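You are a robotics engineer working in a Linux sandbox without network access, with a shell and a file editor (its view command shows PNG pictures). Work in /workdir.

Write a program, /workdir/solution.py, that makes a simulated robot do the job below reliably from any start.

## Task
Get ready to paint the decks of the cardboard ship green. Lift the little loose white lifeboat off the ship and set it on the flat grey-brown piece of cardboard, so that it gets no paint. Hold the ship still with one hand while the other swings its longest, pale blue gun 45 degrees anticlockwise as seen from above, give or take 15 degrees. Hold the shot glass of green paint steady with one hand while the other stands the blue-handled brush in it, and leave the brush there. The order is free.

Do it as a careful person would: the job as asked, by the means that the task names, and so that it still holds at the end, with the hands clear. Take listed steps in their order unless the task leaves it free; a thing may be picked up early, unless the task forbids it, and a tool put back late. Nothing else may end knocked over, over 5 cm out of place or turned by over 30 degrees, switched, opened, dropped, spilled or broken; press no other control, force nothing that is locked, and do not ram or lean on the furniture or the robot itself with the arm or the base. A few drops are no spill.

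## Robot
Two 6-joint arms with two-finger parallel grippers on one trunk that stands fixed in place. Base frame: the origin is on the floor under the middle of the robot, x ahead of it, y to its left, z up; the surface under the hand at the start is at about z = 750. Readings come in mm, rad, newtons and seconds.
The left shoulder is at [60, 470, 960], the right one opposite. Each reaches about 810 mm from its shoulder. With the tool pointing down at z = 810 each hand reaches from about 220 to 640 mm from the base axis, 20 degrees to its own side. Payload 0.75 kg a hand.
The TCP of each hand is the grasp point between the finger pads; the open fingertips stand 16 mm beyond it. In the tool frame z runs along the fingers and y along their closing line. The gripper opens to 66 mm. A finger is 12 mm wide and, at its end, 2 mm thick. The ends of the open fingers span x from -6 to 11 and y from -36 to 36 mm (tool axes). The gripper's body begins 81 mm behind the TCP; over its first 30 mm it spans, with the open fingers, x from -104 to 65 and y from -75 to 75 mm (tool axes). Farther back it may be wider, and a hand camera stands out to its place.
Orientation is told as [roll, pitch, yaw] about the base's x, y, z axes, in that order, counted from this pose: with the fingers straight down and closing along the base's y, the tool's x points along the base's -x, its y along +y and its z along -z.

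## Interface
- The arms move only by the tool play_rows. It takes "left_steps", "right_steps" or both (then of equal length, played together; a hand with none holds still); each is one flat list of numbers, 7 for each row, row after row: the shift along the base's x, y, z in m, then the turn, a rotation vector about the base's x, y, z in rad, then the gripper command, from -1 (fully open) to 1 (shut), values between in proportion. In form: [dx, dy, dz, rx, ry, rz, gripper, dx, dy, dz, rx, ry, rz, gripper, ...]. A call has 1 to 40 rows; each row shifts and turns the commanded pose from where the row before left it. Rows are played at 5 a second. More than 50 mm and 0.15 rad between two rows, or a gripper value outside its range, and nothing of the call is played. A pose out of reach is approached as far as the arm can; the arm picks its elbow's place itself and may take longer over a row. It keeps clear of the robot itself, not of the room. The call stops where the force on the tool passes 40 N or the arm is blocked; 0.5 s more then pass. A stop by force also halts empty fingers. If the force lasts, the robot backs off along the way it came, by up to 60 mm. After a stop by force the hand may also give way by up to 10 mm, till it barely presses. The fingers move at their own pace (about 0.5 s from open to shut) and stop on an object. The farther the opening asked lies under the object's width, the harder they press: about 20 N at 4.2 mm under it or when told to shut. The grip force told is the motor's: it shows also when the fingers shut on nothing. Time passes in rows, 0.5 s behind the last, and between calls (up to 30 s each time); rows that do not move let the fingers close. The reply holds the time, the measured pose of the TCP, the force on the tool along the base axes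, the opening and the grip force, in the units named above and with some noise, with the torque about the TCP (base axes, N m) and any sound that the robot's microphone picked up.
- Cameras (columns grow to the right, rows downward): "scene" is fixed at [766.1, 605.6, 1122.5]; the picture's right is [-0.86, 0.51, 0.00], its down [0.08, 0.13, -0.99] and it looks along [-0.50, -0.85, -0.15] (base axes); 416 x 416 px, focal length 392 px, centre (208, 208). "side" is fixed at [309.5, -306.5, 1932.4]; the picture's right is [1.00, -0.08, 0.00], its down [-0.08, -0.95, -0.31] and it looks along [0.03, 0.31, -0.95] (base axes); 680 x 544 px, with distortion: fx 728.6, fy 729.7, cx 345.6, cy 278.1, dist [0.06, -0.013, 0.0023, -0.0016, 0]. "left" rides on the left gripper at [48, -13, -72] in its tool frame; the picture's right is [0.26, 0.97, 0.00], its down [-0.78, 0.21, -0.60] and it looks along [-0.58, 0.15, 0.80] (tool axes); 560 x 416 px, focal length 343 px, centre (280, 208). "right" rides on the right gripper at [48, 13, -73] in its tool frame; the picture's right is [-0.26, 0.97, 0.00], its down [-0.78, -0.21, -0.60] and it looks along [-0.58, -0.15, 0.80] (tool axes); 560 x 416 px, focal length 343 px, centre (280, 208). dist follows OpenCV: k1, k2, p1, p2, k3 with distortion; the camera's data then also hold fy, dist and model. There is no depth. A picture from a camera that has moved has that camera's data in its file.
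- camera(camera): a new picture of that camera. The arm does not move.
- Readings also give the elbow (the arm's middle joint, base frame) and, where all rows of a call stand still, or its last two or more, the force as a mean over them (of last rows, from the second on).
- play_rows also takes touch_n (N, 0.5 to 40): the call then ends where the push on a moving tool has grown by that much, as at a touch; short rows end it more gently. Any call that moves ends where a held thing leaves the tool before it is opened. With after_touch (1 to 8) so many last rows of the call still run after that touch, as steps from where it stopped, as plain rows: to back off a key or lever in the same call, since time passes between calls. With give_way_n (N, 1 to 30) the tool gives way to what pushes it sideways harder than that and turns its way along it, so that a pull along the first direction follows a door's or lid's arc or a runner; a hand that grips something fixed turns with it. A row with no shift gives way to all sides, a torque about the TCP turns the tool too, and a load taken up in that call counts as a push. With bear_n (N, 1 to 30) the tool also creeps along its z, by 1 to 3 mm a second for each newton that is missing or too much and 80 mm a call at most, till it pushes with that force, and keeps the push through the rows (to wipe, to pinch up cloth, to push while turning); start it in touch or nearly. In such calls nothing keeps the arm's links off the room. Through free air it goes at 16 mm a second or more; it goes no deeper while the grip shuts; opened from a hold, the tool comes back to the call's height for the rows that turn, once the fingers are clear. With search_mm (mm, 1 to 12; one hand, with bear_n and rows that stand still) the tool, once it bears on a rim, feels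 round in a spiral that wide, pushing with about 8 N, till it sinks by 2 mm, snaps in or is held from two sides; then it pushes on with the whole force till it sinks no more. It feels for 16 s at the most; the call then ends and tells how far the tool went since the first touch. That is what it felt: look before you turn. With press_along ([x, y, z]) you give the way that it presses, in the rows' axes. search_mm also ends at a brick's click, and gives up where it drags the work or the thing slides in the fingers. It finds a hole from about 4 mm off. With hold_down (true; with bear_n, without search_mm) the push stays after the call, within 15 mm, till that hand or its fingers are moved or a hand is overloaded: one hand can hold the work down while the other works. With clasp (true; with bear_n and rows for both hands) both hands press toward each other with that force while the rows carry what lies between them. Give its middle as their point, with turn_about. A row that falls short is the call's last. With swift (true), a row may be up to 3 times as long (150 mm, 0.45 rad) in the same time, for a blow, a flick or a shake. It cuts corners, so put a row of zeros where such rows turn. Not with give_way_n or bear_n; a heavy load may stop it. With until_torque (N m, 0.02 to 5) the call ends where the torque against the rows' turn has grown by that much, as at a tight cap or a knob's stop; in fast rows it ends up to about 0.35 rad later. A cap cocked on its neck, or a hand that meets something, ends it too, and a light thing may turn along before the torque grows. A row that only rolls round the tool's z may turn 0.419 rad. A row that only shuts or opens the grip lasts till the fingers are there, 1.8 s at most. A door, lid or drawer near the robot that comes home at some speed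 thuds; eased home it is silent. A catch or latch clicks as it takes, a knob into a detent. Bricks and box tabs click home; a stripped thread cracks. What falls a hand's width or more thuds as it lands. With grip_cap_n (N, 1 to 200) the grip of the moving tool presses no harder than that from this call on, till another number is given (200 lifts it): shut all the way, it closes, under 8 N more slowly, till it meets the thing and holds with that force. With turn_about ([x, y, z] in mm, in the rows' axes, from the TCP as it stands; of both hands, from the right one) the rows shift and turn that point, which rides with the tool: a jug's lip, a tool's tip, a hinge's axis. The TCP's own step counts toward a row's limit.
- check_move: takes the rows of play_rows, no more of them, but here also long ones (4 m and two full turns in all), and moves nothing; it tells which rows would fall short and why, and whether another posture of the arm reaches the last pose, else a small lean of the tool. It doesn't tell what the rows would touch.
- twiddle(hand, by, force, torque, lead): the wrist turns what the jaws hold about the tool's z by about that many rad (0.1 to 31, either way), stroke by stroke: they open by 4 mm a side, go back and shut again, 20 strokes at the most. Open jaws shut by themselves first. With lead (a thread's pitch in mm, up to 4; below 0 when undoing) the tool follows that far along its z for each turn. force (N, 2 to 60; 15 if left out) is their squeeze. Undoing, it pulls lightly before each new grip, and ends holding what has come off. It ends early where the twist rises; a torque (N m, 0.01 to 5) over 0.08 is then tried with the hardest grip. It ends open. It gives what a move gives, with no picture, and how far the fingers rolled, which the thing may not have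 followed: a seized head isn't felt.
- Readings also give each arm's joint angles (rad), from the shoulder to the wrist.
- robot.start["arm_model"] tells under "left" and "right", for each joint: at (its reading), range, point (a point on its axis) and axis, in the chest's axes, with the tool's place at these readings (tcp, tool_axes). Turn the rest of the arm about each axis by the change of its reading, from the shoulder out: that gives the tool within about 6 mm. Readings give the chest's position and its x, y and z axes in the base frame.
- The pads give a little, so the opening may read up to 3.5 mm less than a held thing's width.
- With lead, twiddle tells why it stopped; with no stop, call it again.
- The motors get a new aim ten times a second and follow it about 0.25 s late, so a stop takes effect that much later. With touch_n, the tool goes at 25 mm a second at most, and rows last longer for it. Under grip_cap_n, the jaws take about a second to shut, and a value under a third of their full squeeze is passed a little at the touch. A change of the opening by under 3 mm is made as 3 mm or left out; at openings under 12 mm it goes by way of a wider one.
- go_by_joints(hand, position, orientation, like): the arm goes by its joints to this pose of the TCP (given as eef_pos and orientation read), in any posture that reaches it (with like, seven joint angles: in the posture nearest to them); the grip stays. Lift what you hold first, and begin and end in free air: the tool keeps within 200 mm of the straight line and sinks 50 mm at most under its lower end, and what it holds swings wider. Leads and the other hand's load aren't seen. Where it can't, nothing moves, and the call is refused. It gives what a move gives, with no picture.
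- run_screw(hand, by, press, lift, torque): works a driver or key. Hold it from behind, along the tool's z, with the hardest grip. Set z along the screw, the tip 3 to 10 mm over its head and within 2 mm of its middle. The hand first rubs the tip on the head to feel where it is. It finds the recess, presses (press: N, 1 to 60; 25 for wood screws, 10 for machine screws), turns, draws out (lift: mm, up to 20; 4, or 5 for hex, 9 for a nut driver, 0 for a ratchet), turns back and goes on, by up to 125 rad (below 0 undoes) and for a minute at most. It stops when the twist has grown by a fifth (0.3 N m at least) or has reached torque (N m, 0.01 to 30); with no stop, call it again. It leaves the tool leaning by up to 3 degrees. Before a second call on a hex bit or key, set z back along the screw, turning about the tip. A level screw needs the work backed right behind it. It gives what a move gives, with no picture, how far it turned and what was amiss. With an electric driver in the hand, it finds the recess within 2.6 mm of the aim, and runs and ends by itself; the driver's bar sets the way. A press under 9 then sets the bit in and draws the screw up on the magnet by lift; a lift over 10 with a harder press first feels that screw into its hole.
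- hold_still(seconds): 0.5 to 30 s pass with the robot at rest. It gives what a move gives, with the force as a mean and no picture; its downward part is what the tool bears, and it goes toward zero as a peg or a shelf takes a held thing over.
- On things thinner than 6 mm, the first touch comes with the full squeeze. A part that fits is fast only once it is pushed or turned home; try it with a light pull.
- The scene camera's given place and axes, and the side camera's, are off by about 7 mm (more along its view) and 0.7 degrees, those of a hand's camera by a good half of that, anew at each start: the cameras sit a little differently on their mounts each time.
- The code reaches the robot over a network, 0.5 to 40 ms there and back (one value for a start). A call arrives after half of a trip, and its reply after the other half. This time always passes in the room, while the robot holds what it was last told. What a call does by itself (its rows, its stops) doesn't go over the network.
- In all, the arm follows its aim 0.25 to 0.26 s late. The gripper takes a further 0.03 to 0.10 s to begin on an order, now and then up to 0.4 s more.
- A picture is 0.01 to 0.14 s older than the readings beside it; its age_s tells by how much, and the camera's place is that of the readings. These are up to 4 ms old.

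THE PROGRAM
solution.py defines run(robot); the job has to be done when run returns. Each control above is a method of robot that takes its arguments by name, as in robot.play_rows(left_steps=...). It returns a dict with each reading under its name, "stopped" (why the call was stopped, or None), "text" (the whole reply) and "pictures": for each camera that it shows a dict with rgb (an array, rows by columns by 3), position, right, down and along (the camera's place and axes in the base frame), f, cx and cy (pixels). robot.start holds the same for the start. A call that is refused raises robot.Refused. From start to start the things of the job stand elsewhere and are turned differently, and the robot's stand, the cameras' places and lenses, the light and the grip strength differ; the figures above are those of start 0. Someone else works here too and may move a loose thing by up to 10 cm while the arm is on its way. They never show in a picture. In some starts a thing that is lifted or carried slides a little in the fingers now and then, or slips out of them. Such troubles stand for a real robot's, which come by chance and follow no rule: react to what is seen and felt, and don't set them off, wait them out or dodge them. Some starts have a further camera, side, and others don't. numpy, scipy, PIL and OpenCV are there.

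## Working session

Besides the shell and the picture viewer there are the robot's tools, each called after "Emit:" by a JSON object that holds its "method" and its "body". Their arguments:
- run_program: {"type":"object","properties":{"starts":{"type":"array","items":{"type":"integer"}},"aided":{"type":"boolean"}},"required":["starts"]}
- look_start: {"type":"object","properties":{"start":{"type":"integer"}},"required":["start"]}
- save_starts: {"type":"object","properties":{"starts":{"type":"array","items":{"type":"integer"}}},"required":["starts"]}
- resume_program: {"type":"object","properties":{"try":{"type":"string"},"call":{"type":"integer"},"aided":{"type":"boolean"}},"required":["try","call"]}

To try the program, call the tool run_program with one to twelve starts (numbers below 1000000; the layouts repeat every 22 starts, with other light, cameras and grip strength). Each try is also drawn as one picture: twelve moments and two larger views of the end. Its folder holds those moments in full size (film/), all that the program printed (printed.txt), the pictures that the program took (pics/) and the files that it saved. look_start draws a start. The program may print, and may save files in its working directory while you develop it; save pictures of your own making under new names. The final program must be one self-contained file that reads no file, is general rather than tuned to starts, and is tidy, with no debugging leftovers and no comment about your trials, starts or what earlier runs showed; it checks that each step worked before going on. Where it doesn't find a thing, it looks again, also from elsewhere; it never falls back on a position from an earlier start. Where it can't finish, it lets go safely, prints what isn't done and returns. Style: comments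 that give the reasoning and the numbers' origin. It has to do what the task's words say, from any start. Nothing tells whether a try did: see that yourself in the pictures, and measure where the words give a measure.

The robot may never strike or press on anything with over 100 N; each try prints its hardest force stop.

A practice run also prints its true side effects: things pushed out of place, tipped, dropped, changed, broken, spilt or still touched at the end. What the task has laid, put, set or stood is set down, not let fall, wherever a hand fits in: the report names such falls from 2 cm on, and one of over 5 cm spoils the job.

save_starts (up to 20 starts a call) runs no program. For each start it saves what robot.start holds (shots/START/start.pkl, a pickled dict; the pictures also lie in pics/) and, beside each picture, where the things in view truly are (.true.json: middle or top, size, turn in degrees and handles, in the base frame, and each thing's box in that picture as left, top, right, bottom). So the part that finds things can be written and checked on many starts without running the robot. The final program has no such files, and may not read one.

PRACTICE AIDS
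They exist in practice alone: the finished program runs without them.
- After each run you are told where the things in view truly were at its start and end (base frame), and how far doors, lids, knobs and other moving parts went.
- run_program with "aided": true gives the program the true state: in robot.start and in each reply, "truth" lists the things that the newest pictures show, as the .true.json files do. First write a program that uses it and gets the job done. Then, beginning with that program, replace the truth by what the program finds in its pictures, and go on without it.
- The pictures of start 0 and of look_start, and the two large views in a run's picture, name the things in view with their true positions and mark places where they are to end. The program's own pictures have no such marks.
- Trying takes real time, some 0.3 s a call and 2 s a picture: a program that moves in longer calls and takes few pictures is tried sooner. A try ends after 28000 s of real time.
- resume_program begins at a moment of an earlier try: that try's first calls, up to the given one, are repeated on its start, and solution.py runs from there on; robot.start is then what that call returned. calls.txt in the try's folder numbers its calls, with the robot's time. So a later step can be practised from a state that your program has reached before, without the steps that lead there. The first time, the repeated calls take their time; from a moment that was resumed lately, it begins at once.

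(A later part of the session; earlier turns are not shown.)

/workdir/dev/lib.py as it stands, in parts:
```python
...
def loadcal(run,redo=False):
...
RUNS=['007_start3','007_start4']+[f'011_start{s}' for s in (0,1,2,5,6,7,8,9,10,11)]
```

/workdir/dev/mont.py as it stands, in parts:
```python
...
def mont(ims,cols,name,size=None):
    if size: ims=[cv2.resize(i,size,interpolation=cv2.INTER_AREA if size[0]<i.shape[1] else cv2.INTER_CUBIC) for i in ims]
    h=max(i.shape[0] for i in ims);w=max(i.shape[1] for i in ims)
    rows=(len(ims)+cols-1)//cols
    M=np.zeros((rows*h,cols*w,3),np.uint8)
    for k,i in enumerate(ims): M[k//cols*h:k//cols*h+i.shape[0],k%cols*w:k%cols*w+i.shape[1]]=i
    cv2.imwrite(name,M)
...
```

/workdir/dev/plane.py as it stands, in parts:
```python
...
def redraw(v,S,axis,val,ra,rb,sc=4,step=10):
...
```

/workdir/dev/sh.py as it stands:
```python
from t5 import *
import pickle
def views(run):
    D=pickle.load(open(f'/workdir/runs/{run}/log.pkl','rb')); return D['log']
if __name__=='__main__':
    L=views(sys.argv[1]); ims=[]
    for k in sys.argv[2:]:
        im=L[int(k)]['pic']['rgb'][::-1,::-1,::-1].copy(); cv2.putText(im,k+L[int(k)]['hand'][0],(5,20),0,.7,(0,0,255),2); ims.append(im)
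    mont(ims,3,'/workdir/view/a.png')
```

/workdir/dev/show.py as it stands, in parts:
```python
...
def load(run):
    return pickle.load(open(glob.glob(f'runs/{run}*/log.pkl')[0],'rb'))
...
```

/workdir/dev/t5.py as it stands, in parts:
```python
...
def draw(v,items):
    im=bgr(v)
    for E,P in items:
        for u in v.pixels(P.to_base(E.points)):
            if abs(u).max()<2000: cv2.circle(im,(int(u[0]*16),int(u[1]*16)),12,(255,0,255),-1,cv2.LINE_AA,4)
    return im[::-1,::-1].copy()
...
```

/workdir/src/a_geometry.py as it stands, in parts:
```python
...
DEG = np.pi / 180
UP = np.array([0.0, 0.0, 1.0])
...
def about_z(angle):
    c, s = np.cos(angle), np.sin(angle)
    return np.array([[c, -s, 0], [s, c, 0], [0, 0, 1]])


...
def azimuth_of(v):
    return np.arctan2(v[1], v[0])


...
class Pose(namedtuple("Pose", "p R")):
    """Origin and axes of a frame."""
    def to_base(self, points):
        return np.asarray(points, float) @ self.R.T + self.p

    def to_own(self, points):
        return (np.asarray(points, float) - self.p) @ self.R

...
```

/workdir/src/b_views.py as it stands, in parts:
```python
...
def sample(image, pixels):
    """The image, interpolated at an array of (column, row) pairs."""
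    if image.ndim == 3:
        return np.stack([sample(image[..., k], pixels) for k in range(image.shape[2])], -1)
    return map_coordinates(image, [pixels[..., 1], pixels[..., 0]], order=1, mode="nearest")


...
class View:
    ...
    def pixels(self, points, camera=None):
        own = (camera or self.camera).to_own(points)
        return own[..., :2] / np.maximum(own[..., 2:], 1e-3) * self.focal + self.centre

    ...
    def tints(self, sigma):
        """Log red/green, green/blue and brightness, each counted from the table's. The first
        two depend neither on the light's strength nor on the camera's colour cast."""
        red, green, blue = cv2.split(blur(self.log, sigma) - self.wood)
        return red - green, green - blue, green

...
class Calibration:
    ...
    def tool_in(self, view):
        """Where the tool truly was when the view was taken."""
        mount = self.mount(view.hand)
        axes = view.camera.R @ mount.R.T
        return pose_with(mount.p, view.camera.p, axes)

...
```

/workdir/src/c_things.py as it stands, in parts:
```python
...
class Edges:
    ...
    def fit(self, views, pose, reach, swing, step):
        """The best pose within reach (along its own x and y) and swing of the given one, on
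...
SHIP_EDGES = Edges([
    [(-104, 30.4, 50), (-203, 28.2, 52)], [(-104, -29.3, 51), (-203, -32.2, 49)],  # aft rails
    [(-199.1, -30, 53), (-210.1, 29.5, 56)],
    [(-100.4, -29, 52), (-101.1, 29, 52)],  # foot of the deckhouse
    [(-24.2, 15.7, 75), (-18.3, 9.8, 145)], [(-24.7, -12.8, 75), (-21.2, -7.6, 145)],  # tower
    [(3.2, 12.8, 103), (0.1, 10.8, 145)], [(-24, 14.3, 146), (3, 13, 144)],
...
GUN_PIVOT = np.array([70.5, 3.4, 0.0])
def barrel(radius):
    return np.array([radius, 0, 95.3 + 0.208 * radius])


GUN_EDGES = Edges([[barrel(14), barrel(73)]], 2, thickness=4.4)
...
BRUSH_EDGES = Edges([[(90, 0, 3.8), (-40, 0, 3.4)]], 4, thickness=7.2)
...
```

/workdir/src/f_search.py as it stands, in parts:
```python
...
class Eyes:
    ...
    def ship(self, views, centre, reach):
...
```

Emit:
{"method": "run_program", "body": {"starts": [0,4], "aided": true}}

```text
start 0: the program ran to its end; ended at 284 s after 190 calls; force stops 0; side effects: brush blue is still touched; picture: runs/013_start0/film.png
truly, at the start (base frame, mm): lifeboat middle [570.0, -118.0, 806.0], turned -90.0 degrees; cardboard test panel middle [235.0, 43.0, 751.0], turned -88.0 degrees; cardboard ship middle [585.0, 34.0, 843.0], turned -96.0 degrees; gun turret middle [593.0, 121.0, 849.0], turned to 0.0 degrees (shut 0.0, open 70.0); shot glass of paint middle [416.0, 53.0, 775.0], turned -105.0 degrees; flat paint brush middle [459.0, -113.0, 754.0], turned 83.0 degrees; dryer switch middle [565.0, -716.0, 800.0], slid to -0.0 (shut 0.0, open 22.0); red flag middle [584.0, 12.0, 938.0], turned -96.0 degrees; red paint pot cap middle [560.0, -515.0, 798.0], turned -90.0 degrees; round paint brush middle [465.0, -496.0, 753.0], turned 88.0 degrees; hair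 dryer middle [586.0, -673.0, 778.0], turned -90.0 degrees; red paint pot middle [560.0, -515.0, 775.0], turned -90.0 degrees
truly, at the end (base frame, mm): lifeboat middle [234.0, 45.0, 757.0], turned -56.0 degrees; cardboard test panel middle [234.0, 46.0, 751.0], turned -88.0 degrees; cardboard ship middle [585.0, 34.0, 843.0], turned -96.0 degrees; gun turret middle [583.0, 118.0, 849.0], turned to 42.2 degrees (shut 0.0, open 70.0); shot glass of paint middle [416.0, 53.0, 775.0], turned -105.0 degrees; flat paint brush middle [463.0, -110.0, 835.0], turned 82.0 degrees; red flag middle [584.0, 12.0, 938.0], turned -96.0 degrees; sponge middle [505.0, -325.0, 766.0]; rinse jar middle [640.0, -360.0, 792.0], turned -90.0 degrees; empty shot glass middle [540.0, -425.0, 775.0], turned -90.0 degrees; round paint brush middle [465.0, -496.0, 753.0], turned 88.0 degrees; red paint pot cap middle [560.0, -515.0, 798.0], turned -90.0 degrees; red paint pot middle [560.0, -515.0, 775.0], turned -90.0 degrees
truly, parts that move: gun turret turns from 0 (shut) to 70 (open) degrees: 0 at the start, -0.1 to 42.2 on the way, 42.2 at the end; dryer switch slides from 0 (shut) to 22 (open) mm: -0 at the start, -0 to -0 on the way, -0 at the end; lamp arm turns from 0 (shut) to 35 (open) degrees: 0 at the start, 0 to 0 on the way, 0 at the end
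 12:lifeboat f0.70 f0.59 d[-2.2  0.2] 8
 13:lifeboat f0.66 f0.67 d[17.  -2.5] -3
 14:lifeboat f0.65 f0.70 d[-0.3  0. ] -0
 approach right [-1.  -0.2 -1.1] bias [ 0.1 -0.   0.1]
 hold lifeboat 15.0
 15:panel s0.34 s0.31 d[4. 2.] 0
 hold lifeboat 15.0
 approach right [-0.5  0.4  1.7] bias [ 0.  0. -0.]
 18:ship f0.64 d[1.3 0.7] -0
 19:ship f0.49 d[4.7 0.3] 0
 approach right [-0.9  0.1  0.3] bias [0. 0. 0.]
 hold ship 22.4
 20:gun f0.37 s0.36 f0.23 f0.60 f0.60 d[ 4.  -0.2] -1
 approach left [-0.8  0.7 -0.4] bias [-0.9  0.  -1.2]
 21:gun f0.39 s0.37 f0.25 f0.67 f0.68 d[-0.2  0.2] 46
gun 44.15670549858505 43.54708653246385
 22:brush s0.49 f0.95 d[ 2.  -0.5] -0
 23:brush s0.51 f0.94 d[ 2. -0.] 0
 approach right [-0.6  0.4 -0.2] bias [ 0.5 -0.3  0.3]
 hold brush 6.6
 hold brush 6.6
dip [ 10.  190.  -94.6  64. ] 29.935066465450276 [41.2 39.4 75.2 76.1 52.9 77.3]
 24:glass s0.78 f0.71 d[  7.2 -35.5] 0
 25:glass s0.84 f0.53 d[-5.5 17.5] 0
 26:glass s0.81 f0.75 d[  6.2 -15.5] 0
 27:glass s0.82 f0.65 d[-6.8 12.5] 0
 28:glass s0.80 f0.75 d[ 5. -7.] 0
Traceback (most recent call last):
  File "solution.py", line 1416, in run
    job.stand_brush()
    ~~~~~~~~~~~~~~~^^
  File "solution.py", line 1351, in stand_brush
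    self.close_in(left, "glass", lambda: self.glass_grasp(*way), FULL_GAP)
    ~~~~~~~~~~~~~^^^^^^^^^^^^^^^^^^^^^^^^^^^^^^^^^^^^^^^^^^^^^^^^^^^^^^^^^
  File "solution.py", line 1137, in close_in
    raise Trouble(f"the {name} is never where it was seen before")
<run_path>.Trouble: the glass is never where it was seen before

start 4: the program ran to its end; ended at 374 s after 252 calls; force stops 0; side effects: none; picture: runs/013_start4/film.png
truly, at the start (base frame, mm): lifeboat middle [520.0, -118.0, 806.0], turned -90.0 degrees; cardboard test panel middle [243.0, 2.0, 751.0], turned -168.0 degrees; cardboard ship middle [535.0, 34.0, 843.0], turned -96.0 degrees; gun turret middle [543.0, 121.0, 849.0], turned to 0.0 degrees (shut 0.0, open 70.0); shot glass of paint middle [383.0, 68.0, 775.0], turned -61.0 degrees; flat paint brush middle [387.0, -131.0, 754.0], turned -81.0 degrees; red flag middle [534.0, 12.0, 938.0], turned -96.0 degrees; sponge middle [455.0, -325.0, 766.0]
truly, at the end (base frame, mm): lifeboat middle [241.0, 6.0, 757.0], turned -60.0 degrees; cardboard test panel middle [244.0, 4.0, 751.0], turned -168.0 degrees; cardboard ship middle [536.0, 35.0, 843.0], turned -95.0 degrees; gun turret middle [532.0, 118.0, 849.0], turned to 49.6 degrees (shut 0.0, open 70.0); shot glass of paint middle [390.0, 66.0, 775.0], turned -62.0 degrees; flat paint brush middle [328.0, -9.0, 756.0], turned 30.0 degrees; round paint brush middle [415.0, -496.0, 753.0], turned 88.0 degrees; red paint pot cap middle [510.0, -515.0, 798.0], turned -90.0 degrees; empty shot glass middle [490.0, -425.0, 775.0], turned -90.0 degrees; red paint pot middle [510.0, -515.0, 775.0], turned -90.0 degrees; sponge middle [455.0, -325.0, 766.0];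 lamp arm middle [634.0, 418.0, 1353.0], turned to 0.0 degrees (shut 0.0, open 35.0); grey paint pot cap middle [620.0, -500.0, 798.0], turned -90.0 degrees; rinse jar middle [590.0, -360.0, 792.0], turned -90.0 degrees
truly, parts that move: gun turret turns from 0 (shut) to 70 (open) degrees: 0 at the start, -0.2 to 49.6 on the way, 49.6 at the end; lamp arm turns from 0 (shut) to 35 (open) degrees: 0 at the start, 0 to 0 on the way, 0 at the end
 12:lifeboat f0.72 f0.56 d[-1.7 -0.1] 9
 13:lifeboat f0.71 f0.52 d[-0.3  0.6] -4
 approach right [-0.6  0.2  0.1] bias [-0.2  0.  -0.2]
 hold lifeboat 15.2
 14:panel s0.38 s0.38 d[ 2.6 -5.9] 0
 hold lifeboat 15.2
 approach right [ 0.2  0.1 -0.7] bias [ 0. -0.  0.]
 17:ship f0.67 d[ 4.3 -0.2] 0
 18:ship f0.50 d[ 0.  -0.2] 1
 approach right [0.2 0.7 0.4] bias [ 0. -0.  0.]
 hold ship 22.4
 19:gun f0.39 s0.38 f0.17 f0.57 f0.57 d[0.2 1. ] -3
 approach left [ 0.   0.2 -0.4] bias [-0.4 -0.1 -0.3]
 20:gun f0.31 s0.49 f0.22 f0.51 f0.53 d[ 0.5 -0.5] 45
gun 40.78362382855425 45.0
 21:brush s0.41 f1.00 d[-20.7   0.2] -180
 22:brush s0.41 f0.29 NONE
 23:brush s0.50 f0.97 d[-3.9  0.2] -179
 24:brush s0.57 f0.93 d[22.3 -0.9] -1
 25:brush s0.48 f0.97 d[-2.   0.3] 0
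 approach right [-0.2  0.2 -0.4] bias [-0.   0.2  0.1]
 hold brush 6.5
 hold brush 6.5
dip [  0.  180.  -96.7  64. ] 18.587101688097633 [47.2 32.  88.8 88.  38.1 71.2]
 26:glass s0.81 f0.69 d[ -3.5 -17.5] 0
 27:glass s0.83 f0.78 d[ 7.  -7.5] 0
 28:glass s0.82 f0.63 d[-2. 12.] 0
 29:glass s0.83 f0.72 d[-5.5 -6.8] 0
 30:glass s0.84 f0.91 d[ 7.  -2.2] 0
 approach left [-0.1  0.9  1. ] bias [0. 0. 0.]
 hold glass 33.8
 approach right [-1.1 -0.7 -2.7] bias [ 0. -0.  0.]
 approach right [-0.5 -0.1 -0.6] bias [ 0. -0.  0.]
```

```bash
cd /workdir/dev && python sh.py 013_start4 30 31 32 33 34 35 36 37 38; ls -la --time-style=full-iso ../runs/013_start0 ../runs/013_start4 | head -30
```

```text
../runs/013_start0:
total 20944
drwxr-xr-x  4 agent agent     4096 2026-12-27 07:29:07.167422818 +0000 .
drwxr-xr-x 27 agent agent     4096 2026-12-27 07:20:16.567400439 +0000 ..
-rw-r--r--  1 agent agent     3947 1970-01-01 00:00:00.000000000 +0000 calls.txt
drwxr-xr-x  2 agent agent     4096 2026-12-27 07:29:07.075422815 +0000 film
-rw-r--r--  1 agent agent  1059791 1970-01-01 00:00:00.000000000 +0000 film.png
-rw-r--r--  1 agent agent 20291314 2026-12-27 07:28:27.347421139 +0000 log.pkl
drwxr-xr-x  2 agent agent     4096 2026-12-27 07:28:24.709024213 +0000 pics
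-rw-r--r--  1 agent agent     1548 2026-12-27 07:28:27.335421138 +0000 printed.txt
-rw-r--r--  1 agent agent    68690 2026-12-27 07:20:16.572733411 +0000 solution.py

../runs/013_start4:
total 27840
drwxr-xr-x  4 agent agent     4096 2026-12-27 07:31:34.559429035 +0000 .
drwxr-xr-x 27 agent agent     4096 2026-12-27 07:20:16.567400439 +0000 ..
-rw-r--r--  1 agent agent     5288 1970-01-01 00:00:00.000000000 +0000 calls.txt
drwxr-xr-x  2 agent agent     4096 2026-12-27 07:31:34.535429034 +0000 film
-rw-r--r--  1 agent agent  1118425 1970-01-01 00:00:00.000000000 +0000 film.png
-rw-r--r--  1 agent agent 27285214 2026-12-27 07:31:04.139427752 +0000 log.pkl
drwxr-xr-x  2 agent agent     4096 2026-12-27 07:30:44.669135630 +0000 pics
-rw-r--r--  1 agent agent     1283 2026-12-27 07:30:03.617561478 +0000 printed.txt
-rw-r--r--  1 agent agent    68690 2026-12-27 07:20:16.411069526 +0000 solution.py
```

View /workdir/view/a.png

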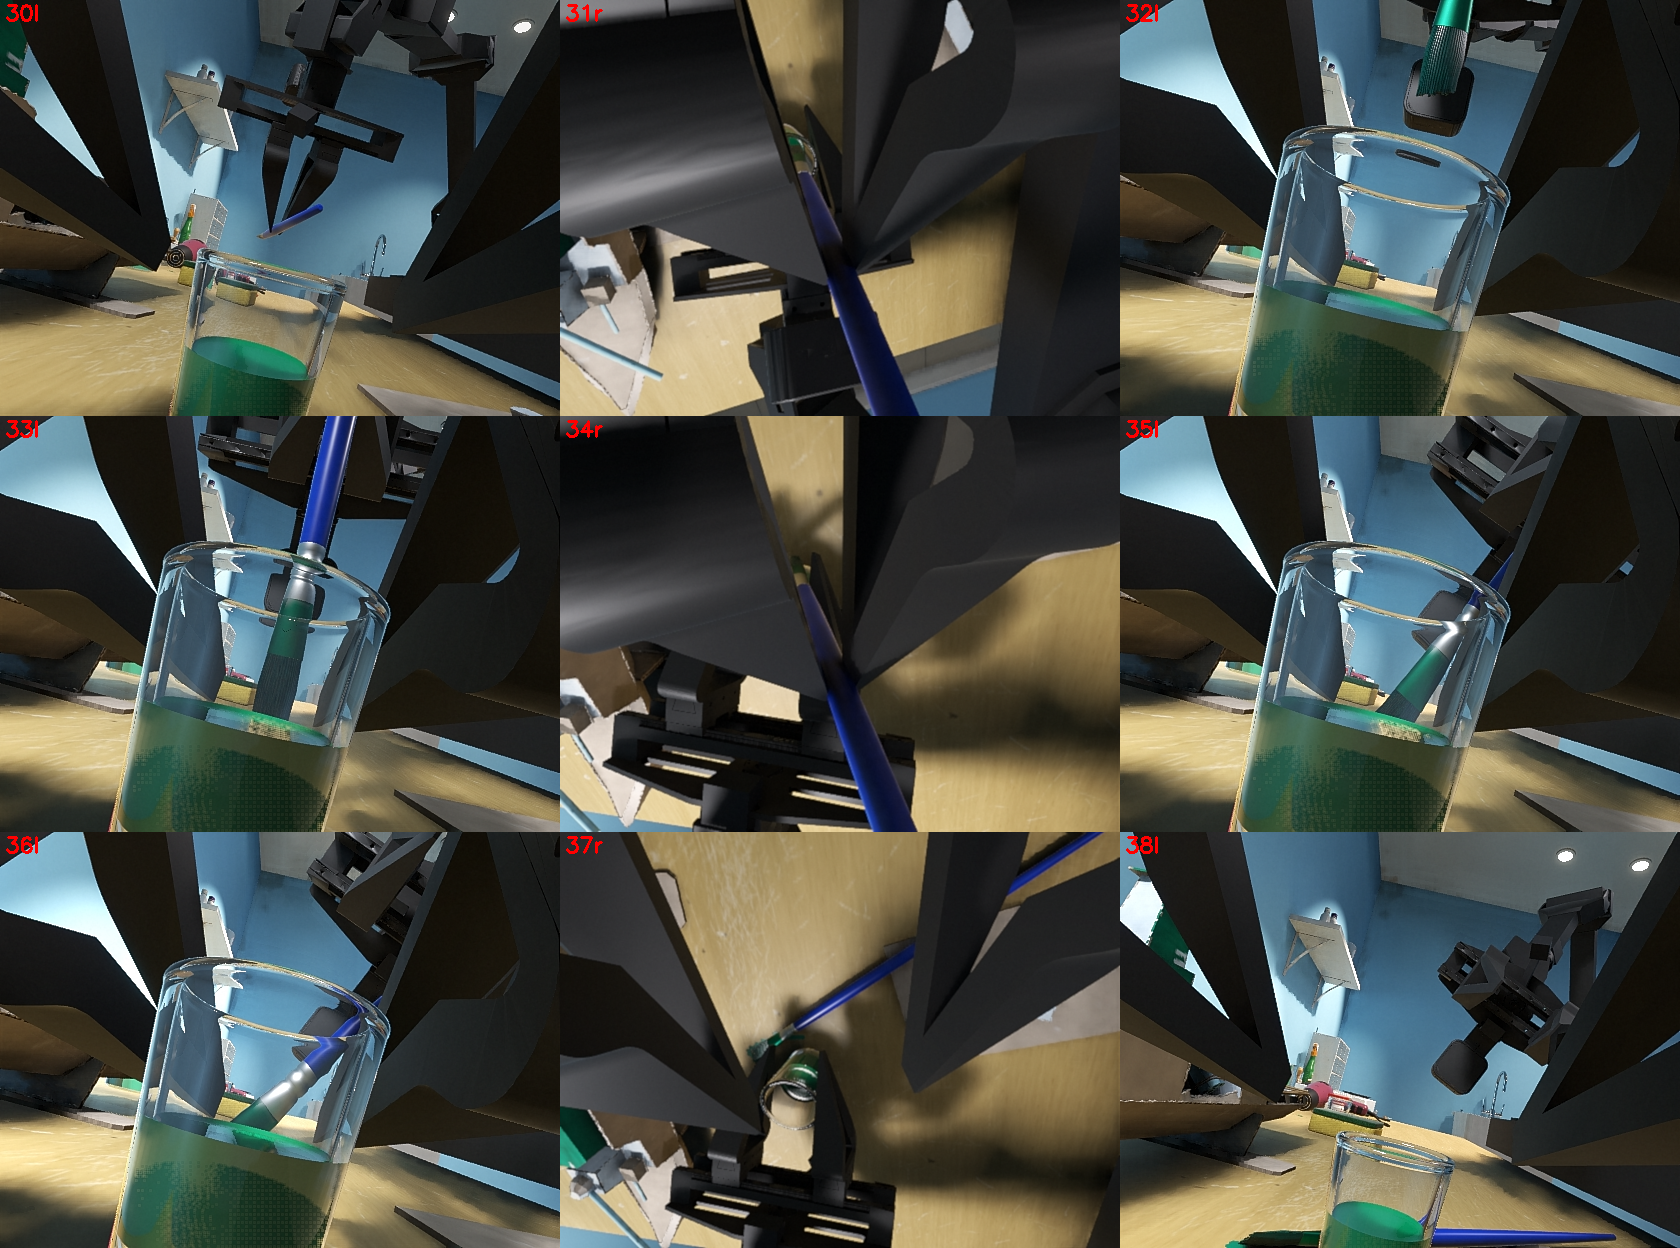

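```bash
cd /workdir; ls runs/013_start4/film; tail -42 runs/013_start4/calls.txt
```

```text
00_0s.png
01_22s.png
02_42s.png
03_67s.png
04_96s.png
05_114s.png
06_143s.png
07_171s.png
08_213s.png
09_265s.png
10_311s.png
11_374s.png
211 317.5 s play_rows
212 319.0 s play_rows
213 320.4 s play_rows
214 321.7 s play_rows
215 322.6 s play_rows
216 323.6 s hold_still
217 323.6 s camera
218 325.6 s play_rows
219 327.6 s play_rows
220 329.4 s play_rows
221 330.9 s play_rows
222 332.8 s play_rows
223 334.4 s play_rows
224 335.3 s play_rows
225 336.3 s hold_still
226 336.3 s camera
227 337.5 s hold_still
228 337.5 s camera
229 339.9 s play_rows
230 341.5 s play_rows
231 342.8 s play_rows
232 344.3 s play_rows
233 345.3 s hold_still
234 345.3 s camera
235 346.9 s play_rows
236 348.9 s play_rows
237 350.8 s play_rows
238 351.8 s hold_still
239 351.8 s camera
240 353.6 s play_rows
241 355.5 s play_rows
242 357.4 s play_rows
243 358.4 s hold_still
244 358.4 s camera
245 360.4 s play_rows
246 362.4 s play_rows
247 364.1 s play_rows
248 365.8 s play_rows
249 367.8 s play_rows
250 369.7 s play_rows
251 371.4 s play_rows
252 373.9 s play_rows
```

View /workdir/runs/013_start4/film.png

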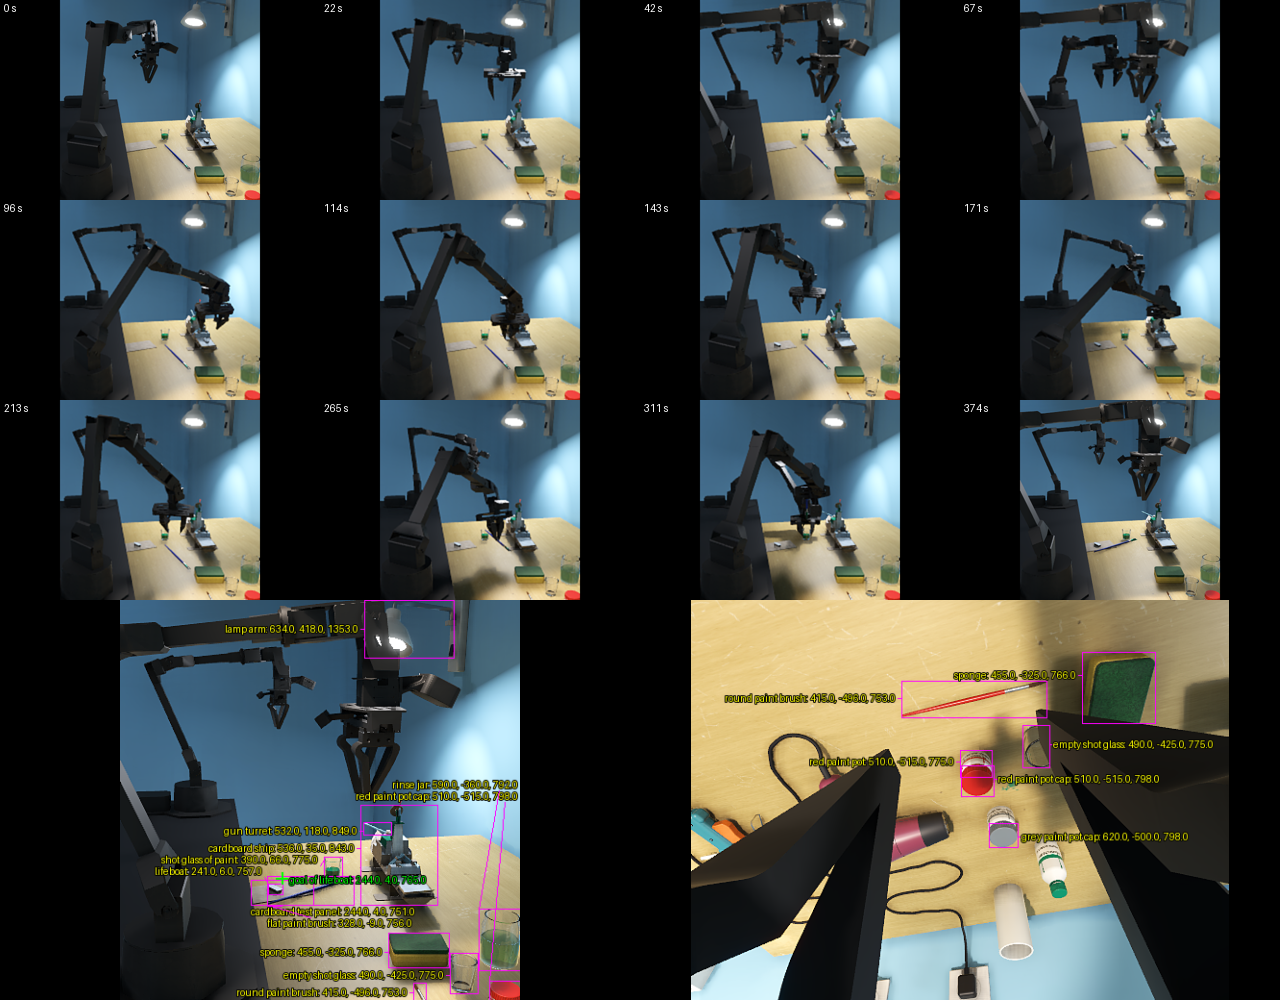

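```bash
cd /workdir/dev && cat > t14.py <<'E'
from t5 import *
from plane import redraw
cal,V,D=loadcal('013_start4'); L=D['log']
G0=Pose(*L[12]['room']['glass'])
print('survey glass',G0.p,cal.table,[ (k,Pose(*L[k]['room']['glass']).p.round(1)) for k in range(26,33)])
ims=[]
for k in (26,27,30,32,35,36,38):
    v=V[k]; tool=cal.tool_in(v); print(k,v in cal.views,v.slack[:3],'tool',tool.p,'glass in tool',tool.to_own(G0.p+34*UP),v.gap)
    S=Pose(G0.p,about_z(azimuth_of(G0.p-v.camera.p)))
    ims.append(redraw(v,S,0,0,(-45,45),(-5,85),4))
mont(ims,4,'/workdir/view/a.png')
E
python t14.py
```

```text
survey glass [377.5   68.5  750.91] 750.4432539129871 [(26, array([377.5,  68.5, 750.9])), (27, array([374. ,  51. , 750.6])), (28, array([381. ,  43.5, 750.6])), (29, array([379. ,  55.5, 750.6])), (30, array([373.5,  48.8, 750.6])), (31, array([380.5,  46.5, 750.6])), (32, array([380.5,  46.5, 750.6]))]
26 False [0. 0. 0.] tool [380.17 103.92 803.74] glass in tool [ 1.06  1.61 40.16] 66.1
27 False [0. 0. 0.] tool [378.67  84.01 806.12] glass in tool [12.28  0.5  23.26] 66.1
30 False [0. 0. 0.] tool [377.9   83.99 805.28] glass in tool [11.43  1.48 22.85] 66.1
32 False [0. 0. 0.] tool [381.7   47.83 788.64] glass in tool [ 12.17  -6.51 -16.38] 33.8
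35 False [0. 0. 0.] tool [381.99  47.55 788.64] glass in tool [ 12.27  -6.85 -16.6 ] 33.8
36 False [0. 0. 0.] tool [381.99  47.45 788.64] glass in tool [ 12.31  -6.86 -16.69] 33.8
38 False [0. 0. 0.] tool [389.17 110.06 821.19] glass in tool [14.09 -7.09 54.14] 65.7
```

View /workdir/view/a.png

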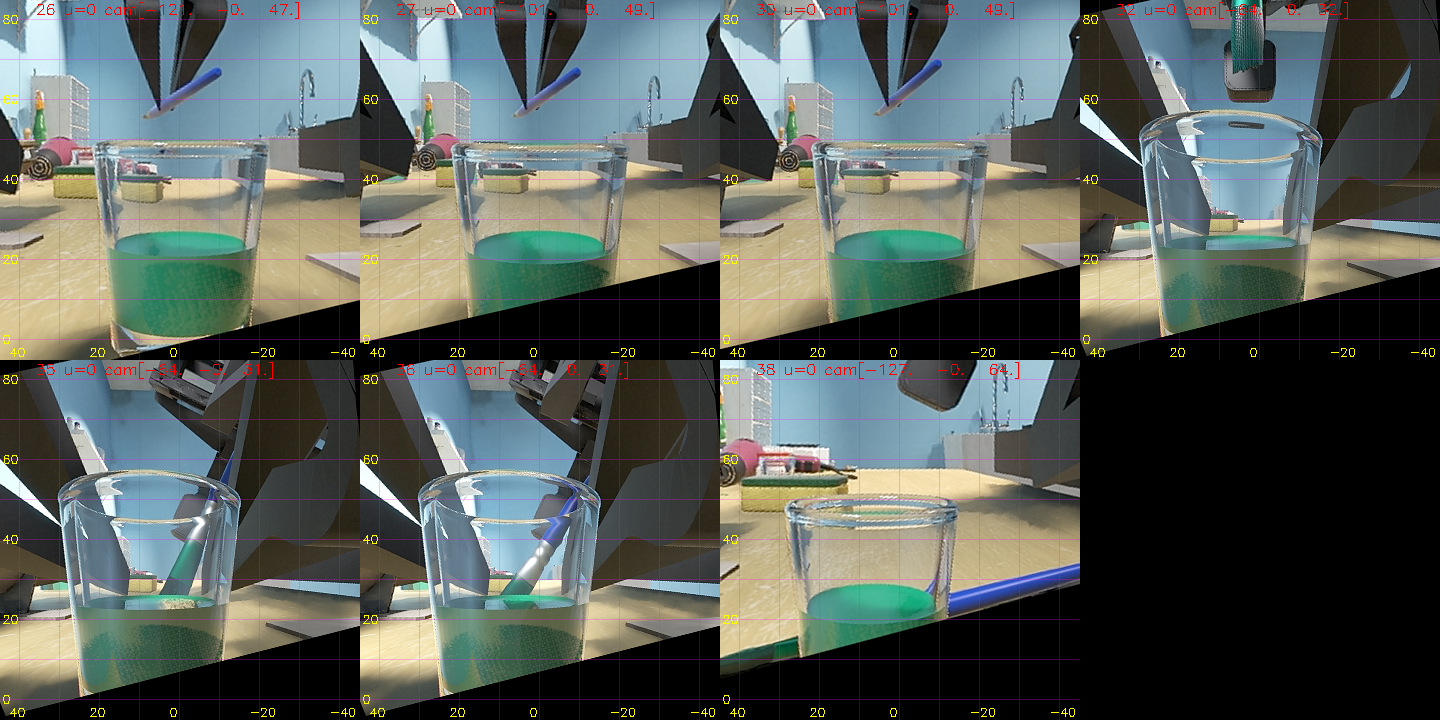

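```bash
cd /workdir/dev && cat > t15.py <<'E'
from t5 import *
ims=[]
for r,ks in (('013_start4',(19,20)),('013_start0',(20,21))):
    cal,V,D=loadcal(r); L=D['log']
    for k in ks:
        room={n:Pose(*p) for n,p in L[k+1]['room'].items()}
        im=draw(V[k],[(GUN_EDGES,room['gun']),(SHIP_EDGES,room['ship'])]); ims.append(im)
cal,V,D=loadcal('013_start4'); L=D['log']
for k in (21,23): ims.append(draw(V[k],[(BRUSH_EDGES,Pose(*L[k+1]['room']['brush']))]))
mont(ims,3,'/workdir/view/a.png')
E
python t15.py
```

```text
(no output)
```

View /workdir/view/a.png

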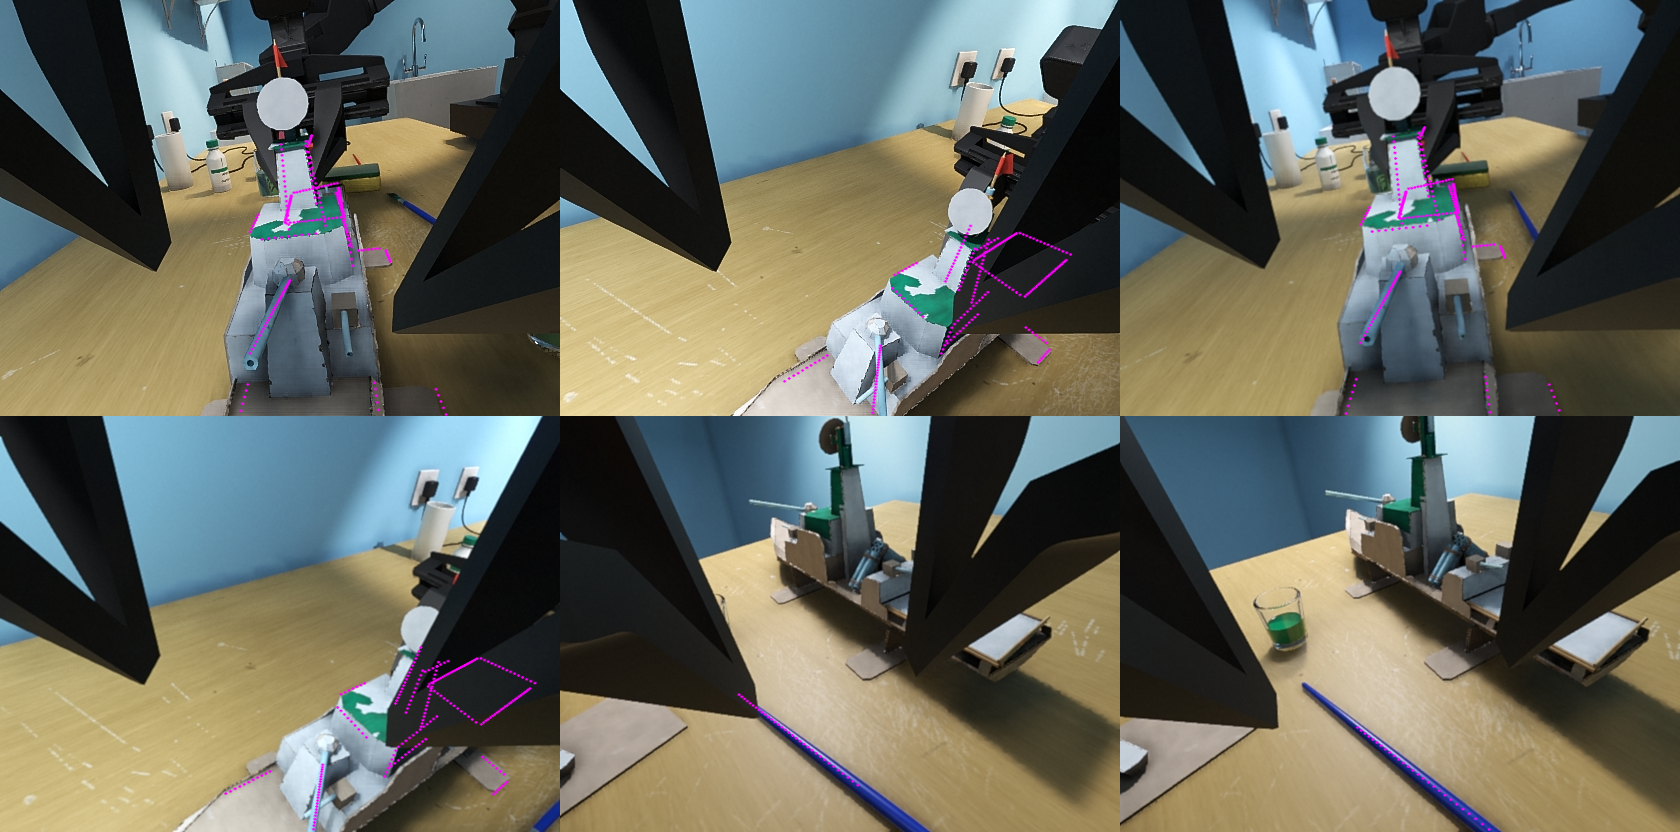

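```bash
cd /workdir/dev && cat > t16.py <<'E'
from t5 import *
ims=[]
def tint(v,pts):
    T=np.dstack(v.tints(0.8)); return np.median(sample(T,v.pixels(pts)),0)
for r in RUNS:
    cal,V,D=loadcal(r); P=Pose(*pickle.load(open(f'/workdir/runs/{r}/ship.pkl','rb'))); v=[v for v in V if v.tag=='k'][0]
    K,g=SHIP_EDGES.fit([v],P,(4,4),2*DEG,2); G,g=GUN_EDGES.fit([v],Pose(K.to_base(GUN_PIVOT),K.R),(0,0),10*DEG,2)
    print(r,tint(v,G.to_base([barrel(x) for x in range(15,70,3)])),tint(v,K.to_base([(x,15,70) for x in range(50,90,3)])))
    if len(ims)<3: ims.append(np.clip(128-500*(v.tints(0.8)[0]+.25),0,255).astype(np.uint8)[::-1,::-1])
for r,ks in (('013_start4',(19,20)),('013_start0',(20,21)),('012_start1',(22,19))):
    cal,V,D=loadcal(r)
    for k in ks: ims.append(np.clip(128-500*(V[k].tints(0.8)[0]+.25),0,255).astype(np.uint8)[::-1,::-1])
mont([cv2.cvtColor(i,cv2.COLOR_GRAY2BGR) for i in ims],3,'/workdir/view/a.png',(420,312))
E
python t16.py
```

```text
007_start3 [-0.4  -0.48  0.19] [-0.19 -0.42 -0.39]
007_start4 [-0.33 -0.4   0.2 ] [-0.19 -0.41 -0.41]
011_start0 [-0.39 -0.46  0.25] [-0.21 -0.43 -0.31]
011_start1 [-0.38 -0.47  0.11] [-0.22 -0.42 -0.36]
011_start2 [-0.39 -0.46  0.14] [-0.21 -0.43 -0.43]
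011_start5 [-0.34 -0.4   0.21] [-0.18 -0.39 -0.3 ]
011_start6 [-0.38 -0.45  0.14] [-0.22 -0.42 -0.24]
011_start7 [-0.45 -0.47  0.07] [-0.28 -0.47 -0.54]
011_start8 [-0.37 -0.44  0.19] [-0.22 -0.42 -0.29]
011_start9 [-0.36 -0.43  0.13] [-0.21 -0.4  -0.14]
011_start10 [-0.38 -0.43  0.26] [-0.22 -0.44 -0.29]
011_start11 [-0.45 -0.48  0.09] [-0.23 -0.44 -0.45]
```

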